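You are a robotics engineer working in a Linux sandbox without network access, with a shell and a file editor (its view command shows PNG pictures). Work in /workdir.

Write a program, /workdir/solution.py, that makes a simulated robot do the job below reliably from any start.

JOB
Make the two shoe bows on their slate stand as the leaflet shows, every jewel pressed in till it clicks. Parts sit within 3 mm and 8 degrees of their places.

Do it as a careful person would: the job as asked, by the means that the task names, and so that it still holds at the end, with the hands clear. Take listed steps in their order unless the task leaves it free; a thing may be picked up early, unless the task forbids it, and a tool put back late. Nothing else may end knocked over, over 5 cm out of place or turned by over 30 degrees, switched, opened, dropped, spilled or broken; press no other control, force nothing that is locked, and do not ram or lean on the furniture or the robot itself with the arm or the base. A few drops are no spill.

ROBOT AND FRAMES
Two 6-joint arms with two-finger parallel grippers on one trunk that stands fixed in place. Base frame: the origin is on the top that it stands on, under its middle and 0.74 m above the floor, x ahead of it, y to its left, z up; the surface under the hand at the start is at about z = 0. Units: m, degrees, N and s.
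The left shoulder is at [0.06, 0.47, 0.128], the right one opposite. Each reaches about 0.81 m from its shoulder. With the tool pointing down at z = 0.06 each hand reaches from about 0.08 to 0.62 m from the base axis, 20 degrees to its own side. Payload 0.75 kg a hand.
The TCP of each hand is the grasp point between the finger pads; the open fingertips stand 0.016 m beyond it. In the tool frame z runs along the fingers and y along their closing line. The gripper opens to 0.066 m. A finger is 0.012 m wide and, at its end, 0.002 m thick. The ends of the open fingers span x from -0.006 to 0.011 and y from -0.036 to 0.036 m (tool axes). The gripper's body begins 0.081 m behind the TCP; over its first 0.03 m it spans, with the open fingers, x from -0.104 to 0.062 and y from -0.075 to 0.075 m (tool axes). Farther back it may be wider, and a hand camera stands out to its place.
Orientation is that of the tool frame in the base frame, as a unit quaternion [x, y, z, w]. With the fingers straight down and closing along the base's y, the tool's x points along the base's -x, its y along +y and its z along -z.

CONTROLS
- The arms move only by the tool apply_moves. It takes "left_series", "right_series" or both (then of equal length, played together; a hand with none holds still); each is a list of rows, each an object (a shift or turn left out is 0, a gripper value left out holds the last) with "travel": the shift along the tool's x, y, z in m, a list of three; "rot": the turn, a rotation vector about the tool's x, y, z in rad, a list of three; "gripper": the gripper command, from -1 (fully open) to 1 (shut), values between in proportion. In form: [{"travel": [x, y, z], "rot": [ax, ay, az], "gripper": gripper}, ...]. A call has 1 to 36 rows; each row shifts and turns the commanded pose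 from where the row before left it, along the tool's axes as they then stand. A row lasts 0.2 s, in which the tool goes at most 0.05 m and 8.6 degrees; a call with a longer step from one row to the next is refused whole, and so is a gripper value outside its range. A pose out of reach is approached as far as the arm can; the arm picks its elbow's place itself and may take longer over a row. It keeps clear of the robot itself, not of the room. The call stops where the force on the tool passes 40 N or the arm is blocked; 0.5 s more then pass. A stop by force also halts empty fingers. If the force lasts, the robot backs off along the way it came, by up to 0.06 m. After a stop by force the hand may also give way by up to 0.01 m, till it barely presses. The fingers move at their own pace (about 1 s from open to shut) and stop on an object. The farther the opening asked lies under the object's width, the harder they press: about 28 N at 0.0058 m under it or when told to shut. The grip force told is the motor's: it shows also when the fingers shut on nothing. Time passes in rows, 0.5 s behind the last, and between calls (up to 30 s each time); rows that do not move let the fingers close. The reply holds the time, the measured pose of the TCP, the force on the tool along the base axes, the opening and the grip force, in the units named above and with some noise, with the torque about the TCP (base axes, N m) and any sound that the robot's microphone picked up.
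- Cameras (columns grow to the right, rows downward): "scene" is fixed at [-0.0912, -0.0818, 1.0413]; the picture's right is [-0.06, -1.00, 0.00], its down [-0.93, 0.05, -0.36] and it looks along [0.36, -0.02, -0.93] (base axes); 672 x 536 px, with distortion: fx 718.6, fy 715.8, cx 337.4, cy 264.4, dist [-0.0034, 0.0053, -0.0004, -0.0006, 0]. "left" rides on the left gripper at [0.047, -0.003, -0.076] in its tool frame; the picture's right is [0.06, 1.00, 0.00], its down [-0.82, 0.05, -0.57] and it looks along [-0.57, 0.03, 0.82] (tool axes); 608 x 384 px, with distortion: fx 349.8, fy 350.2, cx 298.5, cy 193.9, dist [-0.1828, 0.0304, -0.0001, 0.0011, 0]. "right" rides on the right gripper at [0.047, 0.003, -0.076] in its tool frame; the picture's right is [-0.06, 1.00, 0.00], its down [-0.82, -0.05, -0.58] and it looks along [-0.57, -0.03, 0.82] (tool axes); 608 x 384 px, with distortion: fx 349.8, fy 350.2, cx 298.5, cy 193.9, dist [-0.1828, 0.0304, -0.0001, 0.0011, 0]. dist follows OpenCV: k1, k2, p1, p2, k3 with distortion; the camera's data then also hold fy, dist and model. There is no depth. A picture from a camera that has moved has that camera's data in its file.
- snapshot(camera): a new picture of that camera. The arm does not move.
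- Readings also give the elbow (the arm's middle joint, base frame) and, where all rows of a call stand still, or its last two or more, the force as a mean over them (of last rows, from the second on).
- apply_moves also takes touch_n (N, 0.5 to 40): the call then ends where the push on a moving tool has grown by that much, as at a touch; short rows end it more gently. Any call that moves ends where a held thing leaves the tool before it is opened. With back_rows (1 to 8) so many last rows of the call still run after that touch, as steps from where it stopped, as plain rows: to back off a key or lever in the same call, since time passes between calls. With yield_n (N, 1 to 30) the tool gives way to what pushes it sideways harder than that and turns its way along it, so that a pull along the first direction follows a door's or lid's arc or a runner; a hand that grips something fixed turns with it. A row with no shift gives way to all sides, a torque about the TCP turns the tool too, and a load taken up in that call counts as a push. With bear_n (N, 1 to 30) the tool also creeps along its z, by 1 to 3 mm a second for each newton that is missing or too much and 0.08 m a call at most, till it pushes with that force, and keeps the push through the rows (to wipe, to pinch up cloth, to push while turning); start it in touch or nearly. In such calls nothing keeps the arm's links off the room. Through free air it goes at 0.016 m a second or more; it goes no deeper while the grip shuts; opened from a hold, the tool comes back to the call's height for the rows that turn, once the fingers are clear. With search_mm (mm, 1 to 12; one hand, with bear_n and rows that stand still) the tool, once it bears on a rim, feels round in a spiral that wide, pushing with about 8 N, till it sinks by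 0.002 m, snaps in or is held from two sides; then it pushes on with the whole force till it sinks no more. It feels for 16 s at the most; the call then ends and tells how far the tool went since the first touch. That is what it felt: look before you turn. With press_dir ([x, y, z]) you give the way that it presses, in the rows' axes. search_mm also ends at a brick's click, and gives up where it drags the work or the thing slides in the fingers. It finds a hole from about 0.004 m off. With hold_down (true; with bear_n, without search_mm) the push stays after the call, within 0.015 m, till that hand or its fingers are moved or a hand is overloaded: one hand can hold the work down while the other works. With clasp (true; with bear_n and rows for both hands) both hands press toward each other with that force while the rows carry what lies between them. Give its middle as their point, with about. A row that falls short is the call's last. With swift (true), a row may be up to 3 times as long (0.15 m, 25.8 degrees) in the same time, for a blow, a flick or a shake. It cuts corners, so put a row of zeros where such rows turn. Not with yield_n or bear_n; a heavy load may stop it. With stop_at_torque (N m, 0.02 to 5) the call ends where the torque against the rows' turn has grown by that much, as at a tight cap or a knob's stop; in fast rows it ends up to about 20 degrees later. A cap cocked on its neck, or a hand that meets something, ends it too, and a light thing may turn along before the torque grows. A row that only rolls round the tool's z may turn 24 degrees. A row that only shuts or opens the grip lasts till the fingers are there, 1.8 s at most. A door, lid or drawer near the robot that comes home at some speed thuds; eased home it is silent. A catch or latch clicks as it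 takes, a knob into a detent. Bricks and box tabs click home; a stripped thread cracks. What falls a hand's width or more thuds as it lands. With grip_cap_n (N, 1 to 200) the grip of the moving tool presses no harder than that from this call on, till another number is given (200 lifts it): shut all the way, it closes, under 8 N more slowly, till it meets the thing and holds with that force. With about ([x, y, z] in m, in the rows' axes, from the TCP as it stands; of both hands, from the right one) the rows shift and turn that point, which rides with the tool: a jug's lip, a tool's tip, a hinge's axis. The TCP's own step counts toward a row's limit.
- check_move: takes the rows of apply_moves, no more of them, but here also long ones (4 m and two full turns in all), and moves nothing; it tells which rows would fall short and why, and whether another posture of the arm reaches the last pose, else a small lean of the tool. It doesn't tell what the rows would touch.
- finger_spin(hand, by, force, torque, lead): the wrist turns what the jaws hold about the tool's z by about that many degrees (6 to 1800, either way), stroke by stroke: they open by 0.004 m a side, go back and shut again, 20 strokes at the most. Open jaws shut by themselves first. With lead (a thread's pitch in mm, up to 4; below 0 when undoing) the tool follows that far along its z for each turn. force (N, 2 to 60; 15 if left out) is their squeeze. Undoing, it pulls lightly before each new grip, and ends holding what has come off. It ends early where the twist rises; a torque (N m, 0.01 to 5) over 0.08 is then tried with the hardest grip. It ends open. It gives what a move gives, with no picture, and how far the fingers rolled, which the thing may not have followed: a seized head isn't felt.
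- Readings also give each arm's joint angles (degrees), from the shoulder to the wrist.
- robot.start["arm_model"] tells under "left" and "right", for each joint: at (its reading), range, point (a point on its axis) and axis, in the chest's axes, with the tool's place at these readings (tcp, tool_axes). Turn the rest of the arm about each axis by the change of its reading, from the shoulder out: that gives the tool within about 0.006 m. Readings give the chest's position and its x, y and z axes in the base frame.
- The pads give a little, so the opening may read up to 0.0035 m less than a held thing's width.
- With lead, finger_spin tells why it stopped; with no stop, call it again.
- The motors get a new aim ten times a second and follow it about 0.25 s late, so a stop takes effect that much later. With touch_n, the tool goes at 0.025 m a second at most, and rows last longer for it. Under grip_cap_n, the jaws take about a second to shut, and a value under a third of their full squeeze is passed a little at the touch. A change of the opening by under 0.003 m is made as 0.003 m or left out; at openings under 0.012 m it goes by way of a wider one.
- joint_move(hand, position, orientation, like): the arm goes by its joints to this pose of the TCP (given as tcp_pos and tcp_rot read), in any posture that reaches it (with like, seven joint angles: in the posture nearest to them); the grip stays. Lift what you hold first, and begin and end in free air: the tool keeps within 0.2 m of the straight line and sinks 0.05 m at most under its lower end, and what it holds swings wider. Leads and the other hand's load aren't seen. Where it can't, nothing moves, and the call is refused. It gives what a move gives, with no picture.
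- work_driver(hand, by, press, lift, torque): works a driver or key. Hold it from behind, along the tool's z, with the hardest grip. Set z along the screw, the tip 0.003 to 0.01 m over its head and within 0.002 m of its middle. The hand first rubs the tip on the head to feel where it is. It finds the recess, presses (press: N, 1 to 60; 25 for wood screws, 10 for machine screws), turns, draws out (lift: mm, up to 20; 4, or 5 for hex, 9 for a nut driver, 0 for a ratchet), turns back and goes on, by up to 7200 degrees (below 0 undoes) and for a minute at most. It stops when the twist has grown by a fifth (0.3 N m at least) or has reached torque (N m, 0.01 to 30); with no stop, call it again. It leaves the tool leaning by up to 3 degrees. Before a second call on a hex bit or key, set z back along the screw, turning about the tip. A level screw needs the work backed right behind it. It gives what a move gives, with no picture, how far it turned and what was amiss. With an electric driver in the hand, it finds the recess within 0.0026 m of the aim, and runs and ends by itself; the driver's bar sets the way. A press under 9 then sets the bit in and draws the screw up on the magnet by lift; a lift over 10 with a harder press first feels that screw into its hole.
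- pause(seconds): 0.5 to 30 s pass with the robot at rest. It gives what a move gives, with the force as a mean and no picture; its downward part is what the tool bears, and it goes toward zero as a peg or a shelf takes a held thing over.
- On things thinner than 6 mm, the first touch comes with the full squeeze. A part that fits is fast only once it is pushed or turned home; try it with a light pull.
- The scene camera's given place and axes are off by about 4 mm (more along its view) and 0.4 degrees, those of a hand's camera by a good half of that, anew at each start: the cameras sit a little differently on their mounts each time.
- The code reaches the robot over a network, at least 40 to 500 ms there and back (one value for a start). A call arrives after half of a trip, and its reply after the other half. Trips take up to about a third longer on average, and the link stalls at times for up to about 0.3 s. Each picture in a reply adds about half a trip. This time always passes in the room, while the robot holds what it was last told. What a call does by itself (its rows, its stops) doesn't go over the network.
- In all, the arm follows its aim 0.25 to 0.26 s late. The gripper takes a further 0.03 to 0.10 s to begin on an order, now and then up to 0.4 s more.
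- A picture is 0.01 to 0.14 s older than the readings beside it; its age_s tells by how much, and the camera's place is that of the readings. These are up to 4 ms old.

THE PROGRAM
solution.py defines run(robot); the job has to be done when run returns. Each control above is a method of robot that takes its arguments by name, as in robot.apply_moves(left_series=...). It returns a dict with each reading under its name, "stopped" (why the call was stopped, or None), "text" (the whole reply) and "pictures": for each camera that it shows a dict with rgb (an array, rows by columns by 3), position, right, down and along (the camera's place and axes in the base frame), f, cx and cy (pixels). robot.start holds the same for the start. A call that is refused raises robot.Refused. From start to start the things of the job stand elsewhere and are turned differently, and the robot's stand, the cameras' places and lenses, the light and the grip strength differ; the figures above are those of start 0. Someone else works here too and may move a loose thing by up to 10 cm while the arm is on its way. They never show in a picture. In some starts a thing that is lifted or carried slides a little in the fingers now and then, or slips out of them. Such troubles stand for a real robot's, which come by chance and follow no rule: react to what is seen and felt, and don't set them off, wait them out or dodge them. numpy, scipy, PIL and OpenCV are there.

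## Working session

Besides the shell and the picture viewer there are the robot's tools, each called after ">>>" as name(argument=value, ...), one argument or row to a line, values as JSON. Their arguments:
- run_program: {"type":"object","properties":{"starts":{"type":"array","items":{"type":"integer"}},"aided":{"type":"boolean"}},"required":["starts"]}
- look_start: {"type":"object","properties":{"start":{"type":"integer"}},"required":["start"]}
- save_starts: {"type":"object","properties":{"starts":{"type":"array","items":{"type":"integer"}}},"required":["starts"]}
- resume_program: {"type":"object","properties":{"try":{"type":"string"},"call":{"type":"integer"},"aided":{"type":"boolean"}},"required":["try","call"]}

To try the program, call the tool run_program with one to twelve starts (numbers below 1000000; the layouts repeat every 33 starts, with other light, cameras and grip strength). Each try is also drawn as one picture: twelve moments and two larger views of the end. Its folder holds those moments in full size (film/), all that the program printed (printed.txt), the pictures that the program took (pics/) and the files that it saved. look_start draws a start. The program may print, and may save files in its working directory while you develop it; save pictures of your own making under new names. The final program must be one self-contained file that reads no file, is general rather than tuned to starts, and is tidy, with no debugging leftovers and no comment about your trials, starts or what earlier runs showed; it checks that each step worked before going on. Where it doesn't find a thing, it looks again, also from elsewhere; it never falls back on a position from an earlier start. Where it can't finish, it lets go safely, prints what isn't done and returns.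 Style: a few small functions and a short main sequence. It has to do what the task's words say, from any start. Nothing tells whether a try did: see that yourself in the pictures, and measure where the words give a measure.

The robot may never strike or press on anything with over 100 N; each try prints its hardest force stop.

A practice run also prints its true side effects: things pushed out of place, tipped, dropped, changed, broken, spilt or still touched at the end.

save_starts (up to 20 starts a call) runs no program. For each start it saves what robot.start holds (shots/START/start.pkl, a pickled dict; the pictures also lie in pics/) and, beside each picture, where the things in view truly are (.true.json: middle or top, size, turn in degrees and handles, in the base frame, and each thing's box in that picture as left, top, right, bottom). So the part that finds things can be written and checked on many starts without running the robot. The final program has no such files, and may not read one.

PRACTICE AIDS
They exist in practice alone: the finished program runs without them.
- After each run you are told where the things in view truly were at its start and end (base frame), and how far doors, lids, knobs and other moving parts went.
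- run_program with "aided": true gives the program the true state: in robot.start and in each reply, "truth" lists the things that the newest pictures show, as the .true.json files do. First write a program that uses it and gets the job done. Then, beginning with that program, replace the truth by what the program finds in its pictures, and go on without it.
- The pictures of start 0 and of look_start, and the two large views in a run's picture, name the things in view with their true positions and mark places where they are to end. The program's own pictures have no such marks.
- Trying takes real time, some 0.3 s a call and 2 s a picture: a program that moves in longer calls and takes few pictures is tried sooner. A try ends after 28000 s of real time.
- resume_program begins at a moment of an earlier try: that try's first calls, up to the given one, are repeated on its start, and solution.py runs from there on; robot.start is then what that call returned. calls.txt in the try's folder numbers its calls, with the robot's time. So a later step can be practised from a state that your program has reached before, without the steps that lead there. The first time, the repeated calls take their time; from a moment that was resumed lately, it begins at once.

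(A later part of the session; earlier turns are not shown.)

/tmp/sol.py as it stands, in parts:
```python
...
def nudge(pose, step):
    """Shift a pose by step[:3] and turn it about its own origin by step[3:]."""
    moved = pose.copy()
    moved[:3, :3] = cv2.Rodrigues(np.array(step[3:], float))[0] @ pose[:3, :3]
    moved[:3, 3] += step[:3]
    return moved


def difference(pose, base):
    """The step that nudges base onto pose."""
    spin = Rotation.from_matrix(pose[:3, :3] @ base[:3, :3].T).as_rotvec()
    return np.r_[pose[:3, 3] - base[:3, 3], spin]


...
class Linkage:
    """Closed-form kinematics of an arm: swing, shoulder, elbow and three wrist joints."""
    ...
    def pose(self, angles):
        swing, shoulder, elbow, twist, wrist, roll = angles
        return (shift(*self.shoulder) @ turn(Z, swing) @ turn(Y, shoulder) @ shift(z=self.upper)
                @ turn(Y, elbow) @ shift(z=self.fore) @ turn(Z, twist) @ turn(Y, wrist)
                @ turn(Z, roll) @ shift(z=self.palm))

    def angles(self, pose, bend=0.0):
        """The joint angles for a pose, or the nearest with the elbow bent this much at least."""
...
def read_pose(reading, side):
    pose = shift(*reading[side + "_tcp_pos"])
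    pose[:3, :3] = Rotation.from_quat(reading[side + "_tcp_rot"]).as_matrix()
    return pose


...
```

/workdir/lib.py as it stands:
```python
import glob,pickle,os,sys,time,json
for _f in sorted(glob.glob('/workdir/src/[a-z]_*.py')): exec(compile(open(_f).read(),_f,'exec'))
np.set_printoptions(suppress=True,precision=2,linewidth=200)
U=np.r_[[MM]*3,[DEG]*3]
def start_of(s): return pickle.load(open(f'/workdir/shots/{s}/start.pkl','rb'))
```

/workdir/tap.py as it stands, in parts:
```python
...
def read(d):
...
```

View /workdir/v/m.png

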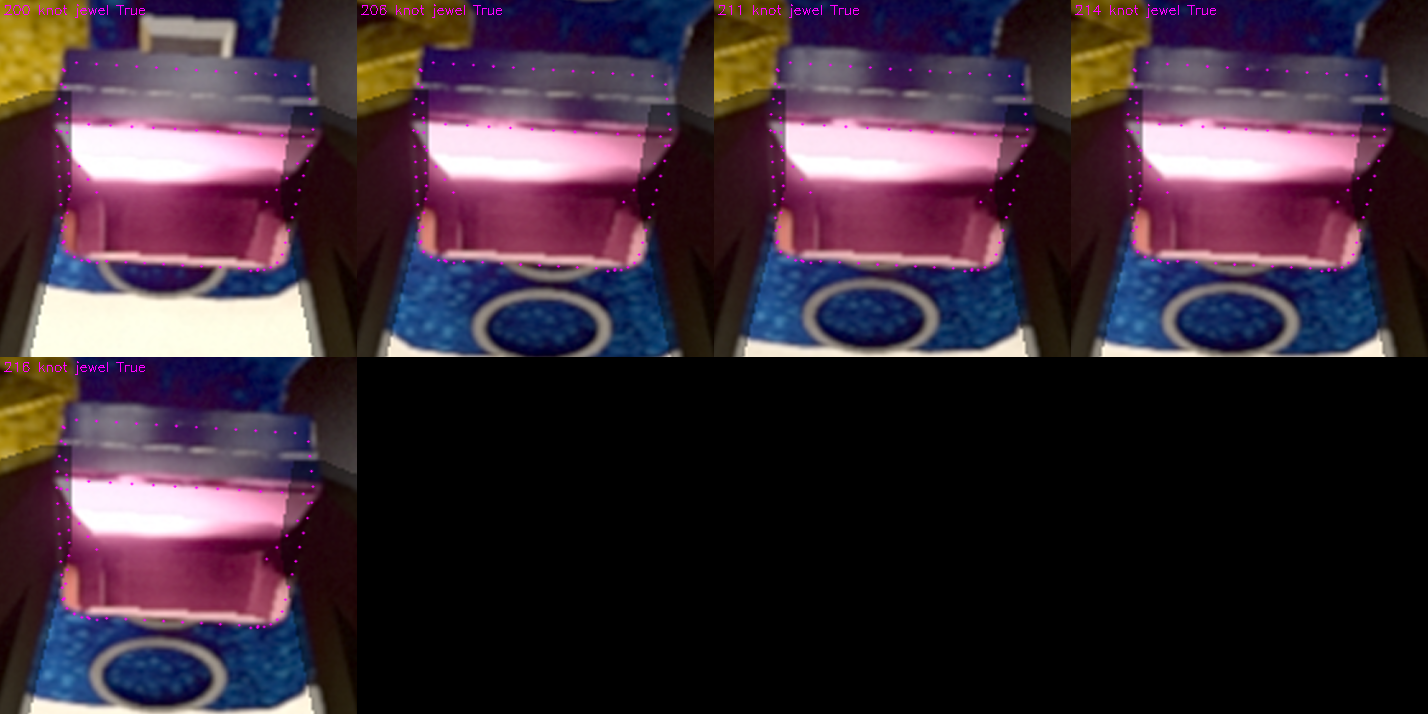

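```bash
cd /workdir; cat > t_k3.py <<'E'
from lib import *
from tap import *
import re
from scipy.optimize import least_squares
D=[]
for d in sorted(glob.glob('runs/019_start*')):
    st,L=read(d);log=open(d+'/log.txt').read().split('\n');last=None
    for l in log:
        if 'touch: moved' in l: last=int(l.split()[0])
        m=re.match(r' *(\d+) +press',l)
        if m and last and int(m[1])-last>=3 and 'snaps' in l:
            a,b=last,int(m[1])-2;side=[k for k in L[a][1] if 'series' in k][0][:-7]
            lk=Linkage(st['arm_model'][side],st['chest position']);p0=read_pose(L[a-1][2],side);aim=p0
            for n,k,r in L[a:b]:
                for row in k[side+'_series']: aim=aim@nudge(np.eye(4),np.r_[row['travel'],row['rot']])
            p1=read_pose(L[b-1][2],side);q=lk.angles(p0);dq=(lk.angles(aim)-lk.angles(p1))*DEG
            J=np.array([difference(lk.pose(q+e*.01),lk.pose(q))*100/DEG for e in np.eye(6)]).T
            w=lambda r:np.r_[r[side+'_ft_force'],r[side+'_wrist_torque']]
            D.append((d[-2:],side,q,J,dq,w(L[b-1][2])-w(L[a-1][2]),np.array(L[b-1][2][side+'_ft_force'])));last=None
if __name__=='__main__':
    T=np.array([-J.T@W for *_,J,dq,W,F in D]);Q=np.array([x[4] for x in D])
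    print(len(D),'K',(T*Q).sum(0)/(Q*Q).sum(0),'rms dq',np.sqrt((Q*Q).mean(0))/DEG)
    for s in sorted(set((x[0],x[1]) for x in D)):
        m=np.array([(x[0],x[1])==s for x in D]);print(s,m.sum(),((T*Q)[m].sum(0)/(Q*Q)[m].sum(0))[[1,2,4]])
    for x in sorted(D,key=lambda x:x[2][2])[::3]: print(x[0],x[1][0],x[2].round(),'dW',x[5][:3],'F',x[6])
E
python3 t_k3.py
```

```text
Traceback (most recent call last):
  File "/workdir/t_k3.py", line 12, in <module>
    a,b=last,int(m[1])-2;side=[k for k in L[a][1] if 'series' in k][0][:-7]
                              ~~~~~~~~~~~~~~~~~~~~~~~~~~~~~~~~~~~~~^^^
IndexError: list index out of range
```

```bash
cd /workdir; sed -i "s/and 'snaps' in l:/and 'snaps' in l and all(x[0]=='apply_moves' for x in L[last:int(m[1])]):/" t_k3.py; python3 t_k3.py
```

```text
60 K [ 23.28 325.02 246.03  19.53  91.41   1.59] rms dq [0.08 0.55 0.69 0.23 0.53 0.2 ]
('10', 'left') 4 [248.68 262.24  77.89]
('10', 'right') 6 [417.9  305.91 112.31]
('13', 'right') 10 [367.07 284.47 101.62]
('t2', 'right') 9 [402.3  201.6  135.19]
('t3', 'left') 2 [316.48 258.6   87.5 ]
('t3', 'right') 9 [298.5  231.24  79.36]
('t4', 'left') 2 [443.56 293.9  138.83]
('t4', 'right') 8 [345.06 203.22  88.87]
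('t5', 'left') 1 [201.52 199.67  21.81]
('t5', 'right') 9 [381.29 260.26  93.81]
10 l [-66.  58.  38.   4.  79.   9.] dW [ 3.1 -5.5  9. ] F [ 2.4 -3.7 14.9]
t4 r [ 66.  53.  47.  -0.  69. -13.] dW [3.3 5.3 7.1] F [ 3.   5.7 15. ]
t3 r [ 63.  46.  58.  -3.  75. -24.] dW [2.5 4.7 8.1] F [ 2.1  5.  15.1]
t4 l [-66.  46.  60.   9.  69. -69.] dW [ 1.8 -5.4  8.3] F [ 1.9 -3.9 14.2]
t3 r [ 62.  42.  66.  -3.  72. -55.] dW [0.1 1.4 6.6] F [ 1.8  3.1 14.6]
10 l [-62.  41.  68.   4.  70.  58.] dW [ 2.2 -2.7  2.8] F [ 2.1 -4.  13.9]
13 r [ 60.  38.  74.  -1.  68. -28.] dW [1. 2. 7.] F [ 1.3  4.2 15.1]
t2 r [57. 34. 79. -2. 67. 53.] dW [1.2 2.4 7. ] F [ 1.   2.2 13.9]
t4 r [ 57.  31.  84.  -2.  64. -66.] dW [1.  2.1 6.8] F [ 1.   3.4 15.6]
13 r [ 56.  29.  87.  -1.  62. -31.] dW [-2.3  0.   1.1] F [-1.   0.3  8.7]
t4 r [ 55.  28.  88.  -2.  62. -38.] dW [0.5 1.6 2.4] F [-0.9  1.2 14.4]
10 r [56. 26. 93.  0. 51. -3.] dW [ 3.4  5.3 10.2] F [ 3.1  4.1 16.2]
10 r [52. 25. 94. -1. 61. 53.] dW [1.5 2.2 5.9] F [ 0.7  1.4 15.3]
10 r [ 50.  21.  98.  -1.  60. -38.] dW [ 0.5 -0.9  8. ] F [ 0.4 -0.6 13.8]
t2 r [ 53.  21.  99.  -0.  50. -12.] dW [2.7 3.5 8.8] F [ 2.8  4.  14.5]
t2 r [ 47.  19. 103.  -1.  59. -78.] dW [2.8 1.7 3.6] F [ 1.3  1.7 13.3]
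13 r [ 48.  17. 104.  -1.  57. -69.] dW [0.8 0.1 4.7] F [ 0.5  1.9 14.8]
13 r [ 45.  15. 107.  -1.  56. -42.] dW [ 0.9 -0.3  1.3] F [-1.2  0.4 13.2]
13 r [ 42.  12. 111.  -1.  56. -46.] dW [ 9.7  9.3 13.3] F [ 8.2  9.5 18.7]
t2 r [ 34.   8. 116.  -2.  57. -91.] dW [1.  2.5 4.8] F [ 0.8  1.  14.3]
```

```bash
cd /workdir; ls; wc -l src/*; cat build.sh; cat main_dev.py; cat dev.py
```

```text
__pycache__
build.sh
cal0.pkl
cal0.py
cal1.pkl
cal2.pkl
dev.py
ds
ds.py
exp.py
fit0.py
fit1.py
fit2.py
geo.py
lg.sh
lib.py
main_dev.py
mont.py
pics
plot.py
rp.py
runs
shots
smp.py
solution.py
src
start0
sv.py
t1.py
t2.py
t_b.py
t_b2.py
t_b3.py
t_bias.py
t_c.py
t_cal.py
t_cal2.py
t_cal3.py
t_cal4.py
t_edge.py
t_f.py
t_finger.py
t_h.py
t_j.py
t_k.py
t_k2.py
t_k3.py
t_l.py
t_leaf.py
t_m.py
t_mos.py
t_o.py
t_odd.py
t_p.py
t_post.py
t_r.py
t_s.py
t_v.py
t_x.py
tap.py
v
vis.py
  124 src/a_geometry.py
  147 src/b_view.py
   51 src/c_stage.py
  174 src/d_arm.py
  166 src/e_motion.py
  137 src/f_kinds.py
   95 src/g_jewels.py
   58 src/h_ground.py
    5 src/head.txt
   89 src/i_find.py
  167 src/j_cell.py
  102 src/k_plan.py
  278 src/l_work.py
   84 src/m_job.py
   24 src/z_main.py
 1701 total
#!/bin/bash
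# concatenates src into one file
python3 - "$1" <<'P'
import glob,sys
head=open('/workdir/src/head.txt').read()
open(sys.argv[1] or '/workdir/solution.py','w').write(head+'\n\n\n'.join(open(f).read().strip('\n') for f in sorted(glob.glob('/workdir/src/[a-z]_*.py')))+'\n')
P
import sys; sys.path.insert(0,'/workdir')
from dev import *
ST['bias']=True
@harness
def run(robot):
    cell=Cell(robot);cell.take_stock(cell.calibrate());mishaps=[0]*8;steps=leaflet_steps()
    try:
        for step in steps: lib.do_step(cell,step,mishaps)
        for bow in map(cell.part_at,steps[1]): lib.square_up(cell,bow)
    finally: lib.finish(cell)
"""Development harness: logging wrappers round the final code."""
import lib,functools,traceback,pickle,os,time
from lib import *
from tap import Tap
out=open('log.txt','w',1);ST={'robot':None,'o':None,'cell':None}
def P(*a): print('%3d'%ST['robot'].n,*a,file=out)
def fmt(pose): return '[%.1f %.1f %.1f y%.1f t%.1f]'%(*pose[:3,3]/MM,heading(pose[:,0]),tilt(pose))
def truth(spot,word=''):
    T=ST['robot'].last or []
    for t in T:
        if 'slate' in t['name'] and ST['o'] is None: ST['o']=np.array([*t['centre'][:2],0])
    T=[t for t in T if word in t['name']]
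    if not T or ST['o'] is None: return ''
    t=min(T,key=lambda t:length(t['centre']-ST['o']-spot))
    return 'T%s y%d t%d'%(np.rint((t['centre']-ST['o'])/MM).astype(int),t['yaw'],t['tilt'])
WORD={TAIL:'tail',RED:'glitter',BLUE:'glitter',KNOT:'knot',GREEN:'round',YELLOW:'round'}
def tr(part): return truth(part.middle,WORD[part.kind])
def wrap(owner,name,after=None,before=None):
    fn=getattr(owner,name)
    @functools.wraps(fn)
    def w(*a,**k):
        t=time.process_time()
        if before: before(*a,**k)
        r=fn(*a,**k);ST['dt']=time.process_time()-t
        if after: after(r,*a,**k)
        return r
    setattr(owner,name,w)
def keep(key): 
    def f(r,*a,**k): ST[key]=r if r is not None else a[0]
    return f
wrap(lib.Fit,'__init__',keep('fit'));wrap(lib,'polish',keep('pol'))
def q(part): return 'sh%.2f/%d'%(ST['fit'].share,ST['fit'].matched) if isinstance(part.kind,Plate) else 'sc%.2f'%ST['pol'][0]
wrap(lib,'follow',lambda r,part,*a:P('    follow',part.kind.name,r,q(part),'d',difference(part.pose,ST['was'])/U,fmt(part.pose),tr(part)),lambda part,*a:ST.update(was=part.pose))
wrap(lib,'follow_place',lambda r,cell,place,view:P('    place',fmt(cell.goal(place)),'' if place.carrier else 'sh%.2f/%d'%(ST['fit'].share,ST['fit'].matched),'MISS',((cell.active.load.pose[:3,3]-cell.goal(place)[:3,3])/MM) if cell.active.load else ''))
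wrap(lib.Arm,'swoop',lambda r,arm,goal,*a,**k:P('      swoop',difference(arm.here,goal)/U,'el%.0f'%arm.link.angles(arm.read)[2]))
wrap(lib.Arm,'sink',lambda r,arm,d,**k:P('      sink %.1f'%(d/MM),arm.here[:3,3]/MM,'F',arm.force))
wrap(lib.Arm,'grip',lambda r,arm,w:P('      grip %.1f -> %.1f'%(w/MM,arm.width/MM),arm.here[:3,3]/MM,'F',arm.force))
wrap(lib.Arm,'picture',lambda r,arm:ST.update(pics=ST.get('pics',0)+1) or P('      pic',ST['pics']))
wrap(lib,'next_move',lambda m,cell,part,goal:P('MOVE',part.kind.name,fmt(part.pose),m.arm.side,'final' if m.final else 'stage',fmt(m.end),'lean %.0f -> %.0f'%(180-tilt(part.pose@turn(Z,m.start)@m.grip),180-tilt(m.end@m.grip)),'grip',m.grip[:3,3]/MM,'%.1fs'%ST['dt']))
wrap(lib,'pick',lambda r,cell,part,m:P('  picked; tips in part',inverse(m.arm.held)[:3,3]/MM))
def tb(cell,place):
    T=[t for t in ST['robot'].last or [] if 'slate' in t['name']]
    return (truth(place.carrier.spot,'glitter') if place.carrier else '')+(' slate %s y%d'%(((np.array(T[0]['centre'])-ST['o'])[:2]/MM).round(),T[0]['yaw']) if T and ST['o'] is not None else '')
def after_snap(r,cell,arm,place):
    P('  snap_in',r,'snaps',arm.snaps,'entered %.1f'%(entered(cell,arm,place)/MM))
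    if r and arm.snaps and ST.get('bias'):
        h=arm.held;eye,crown=(arm.here@arm.mount)[:3,3],carry(arm.here@h,13*MM*Z)
        arm.held=inverse(arm.here)@shift(*(eye-crown)/(eye-crown)[2]*(entered(cell,arm,place)-place.entry))@arm.here@h
        try:
            v=look_at_work(cell,arm,place);P('  BIAS',place.kind.name,level(v.tips)[:3,:3].T@(arm.load.pose[:3,3]-cell.goal(place)[:3,3])/MM,tr(arm.load),tb(cell,place))
        except Trouble: pass
wrap(lib,'thread',lambda r,c,a,p:P('  thread',r,'entered %.1f'%(entered(c,a,p)/MM)));wrap(lib,'snap_in',after_snap);wrap(lib,'press_from_above',lambda r,a,p:P('  TOPPRESS',a.snaps))
wrap(lib.Arm,'press',lambda r,a,*k:P('     press',k[0],'peak',ST['peak'],'->',a.here[:3,3]/MM,a.force,'snaps',a.snaps),lambda *a:ST.update(peak=np.zeros(3)))
wrap(lib.Arm,'note',lambda r,a,x:ST.update(peak=max(ST.get('peak',Z*0),a.force,key=lambda f:f[2])))
wrap(lib.Arm,'touch',lambda r,a,d:P('     touch: moved',(a.here-ST['t0'])[:3,3]/MM,a.force),lambda a,d:ST.update(t0=a.here))
wrap(lib.Arm,'lift',lambda r,a,d:P('     lift: moved',(a.here-ST['t0'])[:3,3]/MM),lambda a,d:ST.update(t0=a.here))
wrap(lib,'rest_on_top',before=lambda c,a,p:P('     REST dz %.1f'%(entered(c,a,p)/MM)))
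wrap(lib,'follow_crown',lambda r,part,v:P('    crown',r,'d',level(v.tips)[:3,:3].T@(part.pose-ST['was'])[:3,3]/MM,fmt(part.pose),tr(part)),lambda part,*a:ST.update(was=part.pose))
wrap(lib,'follow_post',lambda r,c,b,v:P('    post',r,b.post/MM,'sh%.2f'%ST['fit'].share))
wrap(lib,'bow_angle',lambda r,c,b:P('ANGLE',b.kind.name,'%.1f'%r,tr(b)))
wrap(lib.Cell,'find_slate',lambda r,c,v:P('SLATE',fmt(c.slate)))
wrap(lib,'seat',lambda r,cell,arm,place,m:P('DONE',place.kind.name,tr(cell.part_at(place)),tb(cell,place)) or dump(cell))
wrap(lib,'find_jewel',lambda r,kinds,views,spot,g,tipped:tipped and P('   tipped?',spot/MM,'%.2f'%r[0],r[1].kind.name,fmt(r[1].pose),tr(r[1])))
wrap(lib.Cell,'take_stock',lambda r,cell,v:P('STOCK %.0fs'%ST['dt'],'missing',[k.name for k in cell.missing()],*['\n      %s %s'%(p.kind.name,fmt(p.pose)) for p in cell.parts if not p.place]) or dump(cell))
wrap(lib.Body,'learn',lambda r,*a:r or P('learn failed'))
wrap(lib.Trouble,'__init__',lambda r,s,*a:P('TROUBLE',*a))
def dump(cell):
    S=dict(n=ST['robot'].n,o=ST['o'],slate=cell.slate,active=cell.arms.index(cell.active),arms=[{k:v for k,v in a.__dict__.items() if k not in('robot','link','load','sightings','paper')} for a in cell.arms],
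      parts=[(KINDS.index(p.kind),p.pose,p.post,None if not p.place else tuple(p.place.spot)+(KINDS.index(p.kind),)) for p in cell.parts])
    pickle.dump(S,open('state_%d.pkl'%S['n'],'wb'))
def restore(cell,steps,file):
    S=pickle.load(open(file,'rb'));cell.slate=S['slate'];cell.active=cell.arms[S['active']];ST['o']=S['o']
    for a,d in zip(cell.arms,S['arms']): a.__dict__.update(d)
    for k,pose,post,pl in S['parts']:
        p=Part(KINDS[k],pose);p.post=post;cell.parts.append(p)
        if pl: p.place=[x for s in steps for x in s if x.kind is p.kind and length(x.spot-pl[:3])<1e-3][0]
SF=open('samples.pkl','wb')
def vrec(v): return dict(pic=v.number,pose=v.pose,tips=v.tips,tint=v.tint,width=v.width,free=np.packbits(v.free>0),meta=v.meta)
def sample(tag,part,view,*a):
    pickle.dump(dict(tag=tag,n=ST['robot'].n,view=vrec(view),kind=KINDS.index(part.kind),guess=part.pose,args=a,truth=ST['robot'].last,o=ST['o'],caller=sys._getframe(4 if tag=='follow' else 3).f_code.co_name),SF);SF.flush()
wrap(lib,'follow',before=lambda part,view,*a:sample('follow',part,view,*a))
wrap(lib,'follow_crown',before=lambda part,view:sample('crown',part,view))
def psample(cell,place,view):
    pickle.dump(dict(tag='place',n=ST['robot'].n,view=vrec(view),kind=KINDS.index(place.kind),guess=cell.goal(place),slate=cell.slate,spot=place.spot,carrier=bool(place.carrier),parts=[(KINDS.index(p.kind),p.pose) for p in cell.parts],load=cell.active.load.pose if cell.active.load else None,truth=ST['robot'].last,o=ST['o'],caller='place'),SF);SF.flush()
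wrap(lib,'follow_place',before=psample)
def numbered(r,v,picture,width): v.meta={k:x for k,x in picture.items() if k!='rgb'};v.number=ST.get('pics',0)+1
wrap(lib.View,'__init__',numbered)
def harness(main):
    def run(robot):
        ST['robot']=robot=Tap(robot);t=time.time()
        try: main(robot)
        except Exception: P('CRASH',traceback.format_exc())
        P('END real %.0fs cpu %.0fs'%(time.time()-t,time.process_time()))
    return run
```

```bash
cd /workdir; cat src/head.txt src/a_geometry.py src/b_view.py src/c_stage.py src/d_arm.py
```

```text
"""Builds two shoe bows on their slate: tails, bows, knot jewels, inner jewels, outer jewels.

Each arm first learns from pictures of the slate where its fingertips truly are. Every part
is then found, gripped, lined up by the hand's camera, put in, and checked before the next.
"""
import math
from collections import namedtuple
from contextlib import suppress
from copy import copy
from itertools import chain, product
from operator import itemgetter

import cv2
import numpy as np
from scipy.ndimage import gaussian_filter1d, maximum_filter, median_filter
from scipy.spatial.transform import Rotation

cv2.setNumThreads(1)
MM, DEG = 0.001, np.pi / 180
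X, Y, Z = np.eye(3)
first = itemgetter(0)


class Trouble(Exception):
    """A step did not work out as planned."""


# ---------------------------------------------------------------- rigid poses

def shift(x=0.0, y=0.0, z=0.0):
    pose = np.eye(4)
    pose[:3, 3] = x, y, z
    return pose


def turn(axis, degrees):
    pose = np.eye(4)
    pose[:3, :3] = cv2.Rodrigues(np.asarray(axis, float) * degrees * DEG)[0]
    return pose


def inverse(pose):
    back = np.eye(4)
    back[:3, :3] = pose[:3, :3].T
    back[:3, 3] = -pose[:3, 3] @ pose[:3, :3]
    return back


def carry(pose, points):
    return points @ pose[:3, :3].T + pose[:3, 3]


def nudge(pose, step):
    """Shift a pose by step[:3] and turn it about its own origin by step[3:]."""
    moved = pose.copy()
    moved[:3, :3] = cv2.Rodrigues(np.array(step[3:], float))[0] @ pose[:3, :3]
    moved[:3, 3] += step[:3]
    return moved


def difference(pose, base):
    """The step that nudges base onto pose."""
    spin = Rotation.from_matrix(pose[:3, :3] @ base[:3, :3].T).as_rotvec()
    return np.r_[pose[:3, 3] - base[:3, 3], spin]


def raised(pose, height):
    return shift(z=height) @ pose


def length(vector):
    return np.linalg.norm(vector, axis=-1)


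def unit(vector):
    return vector / (length(vector)[..., None] + 1e-12)


def heading(vector):
    return math.degrees(math.atan2(vector[1], vector[0]))


def tilt(pose):
    """Degrees between a pose's z axis and straight up."""
    return math.degrees(math.acos(np.clip(pose[2, 2], -1, 1)))


def level(pose, z=None):
    """A pose without its tilt, at its own height or the one given."""
    return shift(*pose[:2, 3], pose[2, 3] if z is None else z) @ turn(Z, heading(pose[:, 0]))


def trust(millimetres, degrees, frame=np.eye(4)):
    """Information matrix of a pose that is known to within these spreads along a frame's axes."""
    spread = np.r_[np.broadcast_to(millimetres, 3) * MM, np.broadcast_to(degrees, 3) * DEG]
    axes = np.kron(np.eye(2), frame[:3, :3])
    return axes @ np.diag(spread ** -2.0) @ axes.T


def along(corners, spacing):
    """Points spread round a polygon, and the side's direction at each."""
    points, directions = [], []
    for a, b in zip(corners, np.roll(corners, -1, axis=0)):
        count = max(1, round(length(b - a) / spacing))
        points += [a + (b - a) * (k + 0.5) / count for k in range(count)]
        directions += [unit(b - a)] * count
    return np.array(points), np.array(directions)


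def flat(points, z=0.0, x=0.0, y=0.0):
    """Points of a plan drawn in millimetres, as points in space."""
    points = np.asarray(points, float)
    return (np.c_[points, np.zeros(len(points))] + (x, y, z)) * MM


def oblong(half_x, half_y):
    return np.array([(-1, -1), (1, -1), (1, 1), (-1, 1)]) * (half_x, half_y)


def circle(radius, count=20):
    angles = np.arange(count) * 2 * np.pi / count
    return radius * np.c_[np.cos(angles), np.sin(angles)]


def hand(x, y, z, yaw=0.0, pitch=0.0):
    """A pose of the fingertips: pointing down, swung forward by pitch, turned by yaw."""
    return shift(x, y, z) @ turn(Z, yaw) @ turn(Y, 180 - pitch)


# ------------------------------------------------------- pictures and fitting

class View:
    """A hand camera's picture without its lens distortion, and where it was taken."""

    SIZE = (760, 460)

    def __init__(self, picture, width):
        self.focal, self.centre = picture["f"], np.array(self.SIZE) / 2
        lens = np.array([[picture["f"], 0, picture["cx"]],
                         [0, picture["fy"], picture["cy"]], [0, 0, 1]])
        pinhole = np.array([[self.focal, 0, self.centre[0]],
                            [0, self.focal, self.centre[1]], [0, 0, 1]])
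        maps = cv2.initUndistortRectifyMap(lens, np.array(picture["dist"], float), None,
                                           pinhole, self.SIZE, cv2.CV_32FC1)
        rgb = np.ascontiguousarray(picture["rgb"][..., :3], np.uint8)
        self.rgb = cv2.remap(rgb, *maps, cv2.INTER_CUBIC, borderMode=cv2.BORDER_REPLICATE)
        inside = cv2.remap(np.ones(rgb.shape[:2], np.uint8), *maps, cv2.INTER_NEAREST)
        self.inside = self.free = cv2.erode(inside, np.ones((3, 3)))
        self.grey, self.tint = np.percentile(rgb[::4, ::4].mean(2), 92), np.ones(3)
        self.width = width
        self.read = shift(*picture["position"])
        axes = np.stack([picture[name] for name in ("right", "down", "along")], 1)
        self.read[:3, :3] = Rotation.from_matrix(axes).as_matrix()
        self.pose = self.read

    def project(self, points):
        seen = (points - self.pose[:3, 3]) @ self.pose[:3, :3]
        return seen[..., :2] / np.maximum(seen[..., 2:], 1e-3) * self.focal + self.centre

    def cast(self, pixel, z):
        """The point at height z that a pixel shows."""
        ray = self.pose[:3, :3] @ np.r_[(pixel - self.centre) / self.focal, 1]
        return self.pose[:3, 3] + ray * (z - self.pose[2, 3]) / min(ray[2], -1e-3)

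    def sample(self, pixels):
        """Colours, with the paper as white, and whether the fingers leave them in view."""
        grid = np.clip(pixels, -9, 9999).astype(np.float32).reshape(len(pixels), -1, 2)
        rgb = cv2.remap(self.rgb, grid, None, cv2.INTER_LINEAR) / np.float32(self.grey * self.tint)
        free = cv2.remap(self.free, grid, None, cv2.INTER_NEAREST) > 0
        return rgb.reshape(*pixels.shape[:-1], 3), free.reshape(pixels.shape[:-1])

    def hide(self, points, margin):
        """Leave these points and a margin round them out of all that is sought in this view."""
        pixels = np.int32(self.project(points))
        pixels = pixels[((pixels >= 0) & (pixels < self.SIZE)).all(1)]
        if len(pixels):
            gap = np.ones_like(self.free)
            gap[pixels[:, 1], pixels[:, 0]] = 0
            radius = margin * self.focal / length(points.mean(0) - self.pose[:3, 3])
            self.free = self.free & (cv2.distanceTransform(gap, cv2.DIST_L2, 3) > radius)

    def edges(self, tone, points, tangents, outward, reach):
        """Seek the steepest fall of tone across each point of an outline."""
        pixels = self.project(points)
        ahead = unit(self.project(points + tangents * 1e-4) - pixels)
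        across = ahead[:, ::-1] * (-1, 1)
        across *= np.sign(((self.project(points + outward * 1e-4) - pixels) * across).sum(1))[:, None]
        offsets = np.arange(-reach - 3, reach + 3.1, 0.5)
        lines = pixels[:, None] + offsets[:, None] * across[:, None]
        rgb, free = self.sample(lines[:, None] + np.arange(-2, 3)[:, None, None] * ahead[:, None, None])
        fall = -2 * gaussian_filter1d(tone(rgb.mean(1)), 2, axis=1, order=1)
        free = cv2.erode(free.all(1).astype(np.uint8), np.ones((1, 7))) > 0
        fall[~free] = 0
        fall[:, :5] = fall[:, -5:] = 0
        best = (fall * (1 - 0.4 * (offsets / (reach + 1)) ** 2)).argmax(1).clip(1, len(offsets) - 2)
        before, peak, after = (fall[np.arange(len(best)), best + k] for k in (-1, 0, 1))
        found = (peak > 0.02) & (before > 0) & (after > 0)
        fine = np.clip(0.25 * (before - after) / np.minimum(before - 2 * peak + after, -1e-9), -0.5, 0.5)
        offset = offsets[best] + fine
        return free[:, len(offsets) // 2], found, pixels + offset[:, None] * across, across

    def slopes(self, points, across, pivot):
        """How far the points move across their edges for a step about the pivot."""
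        seen = (points - self.pose[:3, 3]) @ self.pose[:3, :3]
        slope = np.c_[across, -(across * seen[:, :2]).sum(1) / seen[:, 2]]
        slope = slope * (self.focal / seen[:, 2:]) @ self.pose[:3, :3].T
        return np.c_[slope, np.cross(points - pivot, slope)]


class Fit:
    """Lay a thing's outline on the edges in the views, starting from a guessed pose.

    outline(eye, view) lists (tone, points, tangents, outward) in the thing's frame.
    """

    def __init__(self, outline, views, guess, prior, reaches, pivot=None):
        hinge = shift(*(guess[:3, 3] if pivot is None else pivot))
        step, self.pose = np.zeros(6), guess
        for reach in reaches:
            hits = [hit for view in views for hit in self.gather(outline, view, reach)]
            spread = max(reach / 4, 0.7)
            for _ in range(4):
                self.information, pull, self.matched = np.zeros((6, 6)), prior @ step, 0
                for view, _, points, pixels, across, bleeds in hits:
                    points = carry(self.pose, points)
                    miss = ((view.project(points) - pixels) * across).sum(1)
                    slopes = view.slopes(points, across, hinge[:3, 3] + step[:3])
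                    if bleeds and len(miss):
                        miss -= np.clip(np.median(miss), -1.5, 1.5)
                    weights = (spread * (1 + (miss / spread) ** 2 / 2)) ** -2
                    if bleeds:
                        slopes -= weights @ slopes / (weights.sum() + 2)
                    self.information += slopes.T @ (slopes * weights[:, None])
                    pull += slopes.T @ (weights * miss)
                    self.matched += (abs(miss) < 1.3).sum()
                step -= np.linalg.solve(self.information + prior, pull)
                self.pose = nudge(hinge, step) @ inverse(hinge) @ guess
        self.sought = sum(hit[1] for hit in hits)
        self.share = self.matched / max(1, self.sought)

    def gather(self, outline, view, reach):
        eye = carry(inverse(self.pose), view.pose[:3, 3])
        axes = self.pose[:3, :3].T
        for tone, points, tangents, outward in outline(eye, view):
            if len(points):
                shown, found, pixels, across = view.edges(
                    tone, carry(self.pose, points), tangents @ axes, outward @ axes, reach)
                yield view, shown.sum(), points[found], pixels[found], across[found], hasattr(tone, "bleeds")


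def silhouette(rim, depth, eye):
    """The outline of a plate: its top rim, or its foot where a side faces the eye."""
    points, tangents = rim
    outward = np.cross(tangents, Z)
    facing = ((eye - points) * outward).sum(1) > 0
    return points - np.outer(facing, Z) * depth, tangents, outward


def darkness(rgb):
    return -rgb.mean(-1) ** 2.2


def blackness(rgb):
    """Darkness against the light close by, so that an edge in shadow outweighs the shadow's own."""
    dark = darkness(rgb)
    return 0.35 * np.cumsum(np.gradient(dark, axis=1) / (maximum_filter(-dark, (1, 13)) + 0.01), axis=1)


def lightness(rgb):
    return 2 * rgb.mean(-1)


def paleness(rgb):
    return 3 * (rgb[..., 2] - rgb[..., 0]) / (rgb.sum(-1) + 0.1)


# ------------------------------------------------------------------ the stage
# All places are in the slate's frame: the origin lies on the table under the
# slate's middle, x points away from the robot and y to its left.

BOARD_TOP, SLATE_EDGE, SLATE_TOP, PEG_TOP, POST_TOP = 10.0, 21.1, 22.0, 31.0, 46.0
SLATE = flat(oblong(57.5, 165), SLATE_TOP)
BOARD = flat(oblong(140, 380), BOARD_TOP, x=62)
PAPER = flat(oblong(134.2, 374.2), BOARD_TOP, x=62)
POST_X, POST_Y = 17.5, 83.0
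POSTS = [flat(oblong(6.5, 4.5), POST_TOP, POST_X, y) for y in (POST_Y, -POST_Y)]
LEAFLET_FOOT, LEAFLET_HALF, LEAFLET_SLOPE = 230.5 * MM, 235 * MM, 1.38
PEGS = [flat(circle(9, 14), PEG_TOP, 20, y) for y in (-133, -33, 33, 133)]
BARE_PAPER = flat([(x, y) for x, y in product(range(-60, 190, 12), range(-360, 361, 12))
                   if x > 75 or abs(y) > 185], BOARD_TOP)
SLATE_RIM, PAPER_RIM = along(flat(SLATE[:, :2] / MM, SLATE_EDGE), 5 * MM), along(PAPER, 12 * MM)


def slate_outline(eye, view):
    return [(blackness, *silhouette(SLATE_RIM, (SLATE_EDGE - BOARD_TOP) * MM, eye))]


def stage_outline(eye, view):
    return slate_outline(eye, view) + [(paleness, *silhouette(PAPER_RIM, 0, eye))]


def best_stamp(image, plan, cell, margins, yaws):
    """Score, row, column and yaw at which an outline best covers what is bright in an image."""
    half = int(length(plan).max() * MM / cell) + margins[-1] + 1
    best = (-1, 0, 0, 0)
    for yaw in yaws:
        stamp = np.zeros((2 * half + 1,) * 2, np.uint8)
        corners = carry(turn(Z, yaw), flat(plan))[:, 1::-1] / cell + half
        cv2.fillPoly(stamp, [np.int32(corners * 16)], 1, shift=4)
        near, far = (cv2.dilate(stamp, np.ones((2 * margin + 1,) * 2)) for margin in margins)
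        kernel = np.float32(stamp / stamp.sum() - (far - near) / (far - near).sum())
        score = cv2.filter2D(np.float32(image), -1, kernel, borderType=cv2.BORDER_CONSTANT)
        best = max(best, (score.max(), *np.unravel_index(score.argmax(), score.shape), yaw))
    return best


def seek_slate(view):
    """Find the dark oblong in a picture whose camera is only roughly known."""
    steps = np.arange(-150, 151) * 4 * MM
    x, y = np.meshgrid(steps + view.pose[0, 3], steps + view.pose[1, 3], indexing="ij")
    rgb, free = view.sample(view.project(np.dstack([x, y, np.full_like(x, SLATE_TOP * MM)])))
    dark = np.clip((0.62 - rgb.mean(-1)) / 0.12, -1, 1) - 2 * (np.ptp(rgb, axis=-1) > 0.22)
    score, row, column, yaw = best_stamp(np.maximum(dark, -1) * free, SLATE[:, :2] / MM, 4 * MM, (0, 4),
                                         range(-40, 41, 2))
    return score / 2, shift(x[row, column], y[row, column]) @ turn(Z, yaw)


# ------------------------------------------------------------------- the arms

class Linkage:
    """Closed-form kinematics of an arm: swing, shoulder, elbow and three wrist joints."""

    STOPS = np.array([(-173, -90, 7, -173, 0, -173), (173, 79, 164, 173, 124, 173)])
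    LOW, HIGH = np.array([(-168, -85, 18, -165, 14, -168), (168, 76, 160, 165, 121, 168)])

    def __init__(self, model, chest):
        joints = np.array(model["point"])
        self.shoulder = joints[1] + chest
        self.upper, self.fore = length(joints[3] - joints[1]), length(joints[5] - joints[3])
        self.palm = length(model["tcp"] - joints[5])

    def pose(self, angles):
        swing, shoulder, elbow, twist, wrist, roll = angles
        return (shift(*self.shoulder) @ turn(Z, swing) @ turn(Y, shoulder) @ shift(z=self.upper)
                @ turn(Y, elbow) @ shift(z=self.fore) @ turn(Z, twist) @ turn(Y, wrist)
                @ turn(Z, roll) @ shift(z=self.palm))

    def angles(self, pose, bend=0.0):
        """The joint angles for a pose, or the nearest with the elbow bent this much at least."""
        wrist = pose[:3, 3] - self.palm * pose[:3, 2] - self.shoulder
        a, b = self.upper, self.fore
        elbow = math.acos(min(1, max(-1, (wrist @ wrist - a * a - b * b) / (2 * a * b))))
        elbow = max(elbow, bend * DEG)
        shoulder = (math.atan2(math.hypot(*wrist[:2]), wrist[2])
                    - math.atan2(b * math.sin(elbow), a + b * math.cos(elbow)))
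        swing = heading(wrist)
        rest = (turn(Z, swing) @ turn(Y, (shoulder + elbow) / DEG))[:3, :3].T @ pose[:3, :3]
        return np.array([swing, shoulder / DEG, elbow / DEG, heading(rest[:, 2]), tilt(rest),
                         heading(rest[2] * (-1, 1, 1))])

    def nearest(self, pose):
        """The pose itself, or what is left of it within the joints' stops."""
        return self.pose(np.clip(self.angles(pose, self.STOPS[0, 2]), *self.STOPS))


FINGER_EDGES = [((5, 0, 0), (-5, 0, 0), -Y, 0.2, 0.8, 6),
                ((5, 1.64, 0), (11, 14.75, -30), X, 0.05, 0.9, 14),
                ((-5, 0, 0), (-19, 3.87, -40), -Y, 0.1, 1.0, 14)]
FINGER_SHADE = np.array([(5, 0, 0), (5, 1.6, 0), (12.5, 18, -38), (20, 24, -48.6),
                         (20, 150, -48.6), (-33, 150, -80), (-33, 7.7, -80), (-5, 0, 0)]) * MM


def both_fingers(points, width):
    return [(points + Y * width / 2) * (1, side, 1) for side in (1, -1)]


def finger_outline(eye, view):
    for a, b, outward, first, last, count in FINGER_EDGES:
        side = np.subtract(b, a)
        points = (a + np.linspace(first, last, count)[:, None] * side) * MM
        for spots, mirror in zip(both_fingers(points, view.width), ((1, 1, 1), (1, -1, 1))):
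            yield (darkness, spots, np.tile(unit(side) * mirror, (count, 1)),
                   np.tile(outward * mirror, (count, 1)))


class Body:
    """Where an arm's fingertips truly are, learnt from its own pictures of the stage.

    The errors are the six joints' offsets, the place of the arm's foot and that of the tips.
    """

    TIPS, LENS = shift(3.0 * MM, 0, 16 * MM), np.array([47.0, -2.85, -75.5]) * MM
    SPREAD = np.r_[[3.0] * 6, 0.05, 0.05, 0.008, 0.5 * DEG, 0.5 * DEG, 6 * DEG,
                   [1.5 * MM] * 3, [0.3 * DEG] * 3]

    def __init__(self, start, side):
        self.side, self.sign = side, 1 if side == "left" else -1
        self.link = Linkage(start["arm_model"][side], start["chest position"])
        self.foot, self.errors, self.doubt, self.sightings = np.eye(4), np.zeros(18), np.eye(18), []
        self.tint, self.paper = np.ones(3), []
        view, read = View(start["pictures"][side], start[side + "_width"]), read_pose(start, side)
        self.lens = inverse(read) @ view.read
        self.lens[:3, 3] = self.LENS * (1, self.sign, 1)
        self.bias = read @ self.lens @ inverse(view.read)
        self.mount = inverse(self.TIPS) @ self.lens
        self.fit_mount([view])

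    def read_at(self, view):
        """The tool's pose as the robot read it when it took a view."""
        return self.bias @ view.read @ inverse(self.lens)

    def fit_mount(self, views):
        """Place the camera on the hand by the fingers' edges in its pictures."""
        nominal = inverse(self.TIPS) @ self.lens
        poses = [(view.pose, view.free) for view in views]
        for view in views:
            view.pose, view.free = nominal, view.inside
        fit = Fit(finger_outline, views, inverse(self.mount @ inverse(nominal)),
                  trust(5, 0.25) * len(views), (24, 16, 8, 4, 3), nominal[:3, 3])
        for view, (pose, free) in zip(views, poses):
            view.pose, view.free = pose, free
        if fit.share > 0.5:
            self.mount = inverse(fit.pose) @ nominal

    def tips(self, read, errors=None):
        errors = self.errors if errors is None else errors
        return (nudge(self.foot, errors[6:12]) @ self.link.pose(self.link.angles(read) + errors[:6])
                @ nudge(self.TIPS, errors[12:]))

    def angles_for(self, tips):
        """The joint readings with which the fingertips stand at a pose."""
        pose = (inverse(nudge(self.foot, self.errors[6:12])) @ tips
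                @ inverse(nudge(self.TIPS, self.errors[12:])))
        return self.link.angles(pose, 8 + max(0, self.errors[2])) - self.errors[:6]

    def strain(self, tips):
        """How awkward a pose is for the arm; infinite where it is out of reach."""
        angles = self.angles_for(tips)
        if np.any((angles < Linkage.LOW) | (angles > Linkage.HIGH)):
            return math.inf
        _, _, elbow, twist, wrist, roll = abs(angles)
        excess = np.array([(45 - elbow) / 10, (elbow - 130) / 12, twist / 60, (30 - wrist) / 10,
                           (wrist - 105) / 10, (roll - 100) / 50]).clip(0)
        return excess @ excess

    def place(self, view):
        """Give a view its camera's pose and hide the fingers in it."""
        view.pose, shade = self.mount, np.zeros_like(view.inside)
        for corners in both_fingers(FINGER_SHADE, view.width):
            cv2.fillPoly(shade, [np.int32(view.project(corners))], 1)
        view.free = view.inside & (1 - cv2.dilate(shade, np.ones((7, 7))))
        view.tips = self.tips(self.read_at(view))
        view.pose, view.tint = view.tips @ self.mount, self.tint
        return view

    def slopes(self, read):
        """How the fingertips move for one spread of each error."""
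        here = self.tips(read)
        return np.array([difference(self.tips(read, self.errors + step * 0.01), here) * 100
                         for step in np.diag(self.SPREAD)]).T

    def learn(self, view, guess=np.eye(4)):
        """Match the stage in a view and bring the errors up to date with it."""
        read = self.read_at(self.place(view))
        slopes = self.slopes(read)
        doubt = slopes @ self.doubt @ slopes.T + np.linalg.inv(trust(1, 0.2))
        widest = np.sqrt(np.trace(doubt[:3, :3])) * view.focal / view.pose[2, 3]
        reaches = [reach for reach in (26, 16) if reach < 5 * widest] + [9, 5, 3]
        starts = (0, -15, 15) if len(self.sightings) < 3 else (0,)
        fit = max((Fit(stage_outline, [view], shift(y=start * MM) @ guess, np.linalg.inv(doubt), reaches,
                       view.tips[:3, 3]) for start in starts), key=lambda fit: fit.matched)
        if fit.matched < 30 or fit.share < 0.45:
            return False
        noise = 4 * np.linalg.inv(fit.information + trust(100, 30)) + np.linalg.inv(trust(0.15, 0.03))
        self.sightings.append((read, slopes, inverse(fit.pose) @ view.pose, np.linalg.inv(noise)))
        self.adjust()
        rgb, free = self.place(view).sample(view.project(BARE_PAPER))
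        self.paper += list(rgb[free] * view.tint / rgb[free].mean(1, keepdims=True))
        self.tint = np.median(self.paper, 0) if self.paper else self.tint
        return True

    def adjust(self):
        if len(self.sightings) < 10:
            self.sightings = [(read, self.slopes(read), *rest) for read, _, *rest in self.sightings]
        for _ in range(3):
            normal, pull = np.eye(18), self.errors / self.SPREAD
            for read, slopes, camera, information in self.sightings:
                miss = difference(self.tips(read), camera @ inverse(self.mount))
                weighed = slopes.T @ information / math.sqrt(1 + miss @ information @ miss / 25)
                normal += weighed @ slopes
                pull += weighed @ miss
            self.doubt = np.linalg.inv(normal)
            self.errors = self.errors - self.doubt @ pull * self.SPREAD


def read_pose(reading, side):
    pose = shift(*reading[side + "_tcp_pos"])
    pose[:3, :3] = Rotation.from_quat(reading[side + "_tcp_rot"]).as_matrix()
    return pose
```

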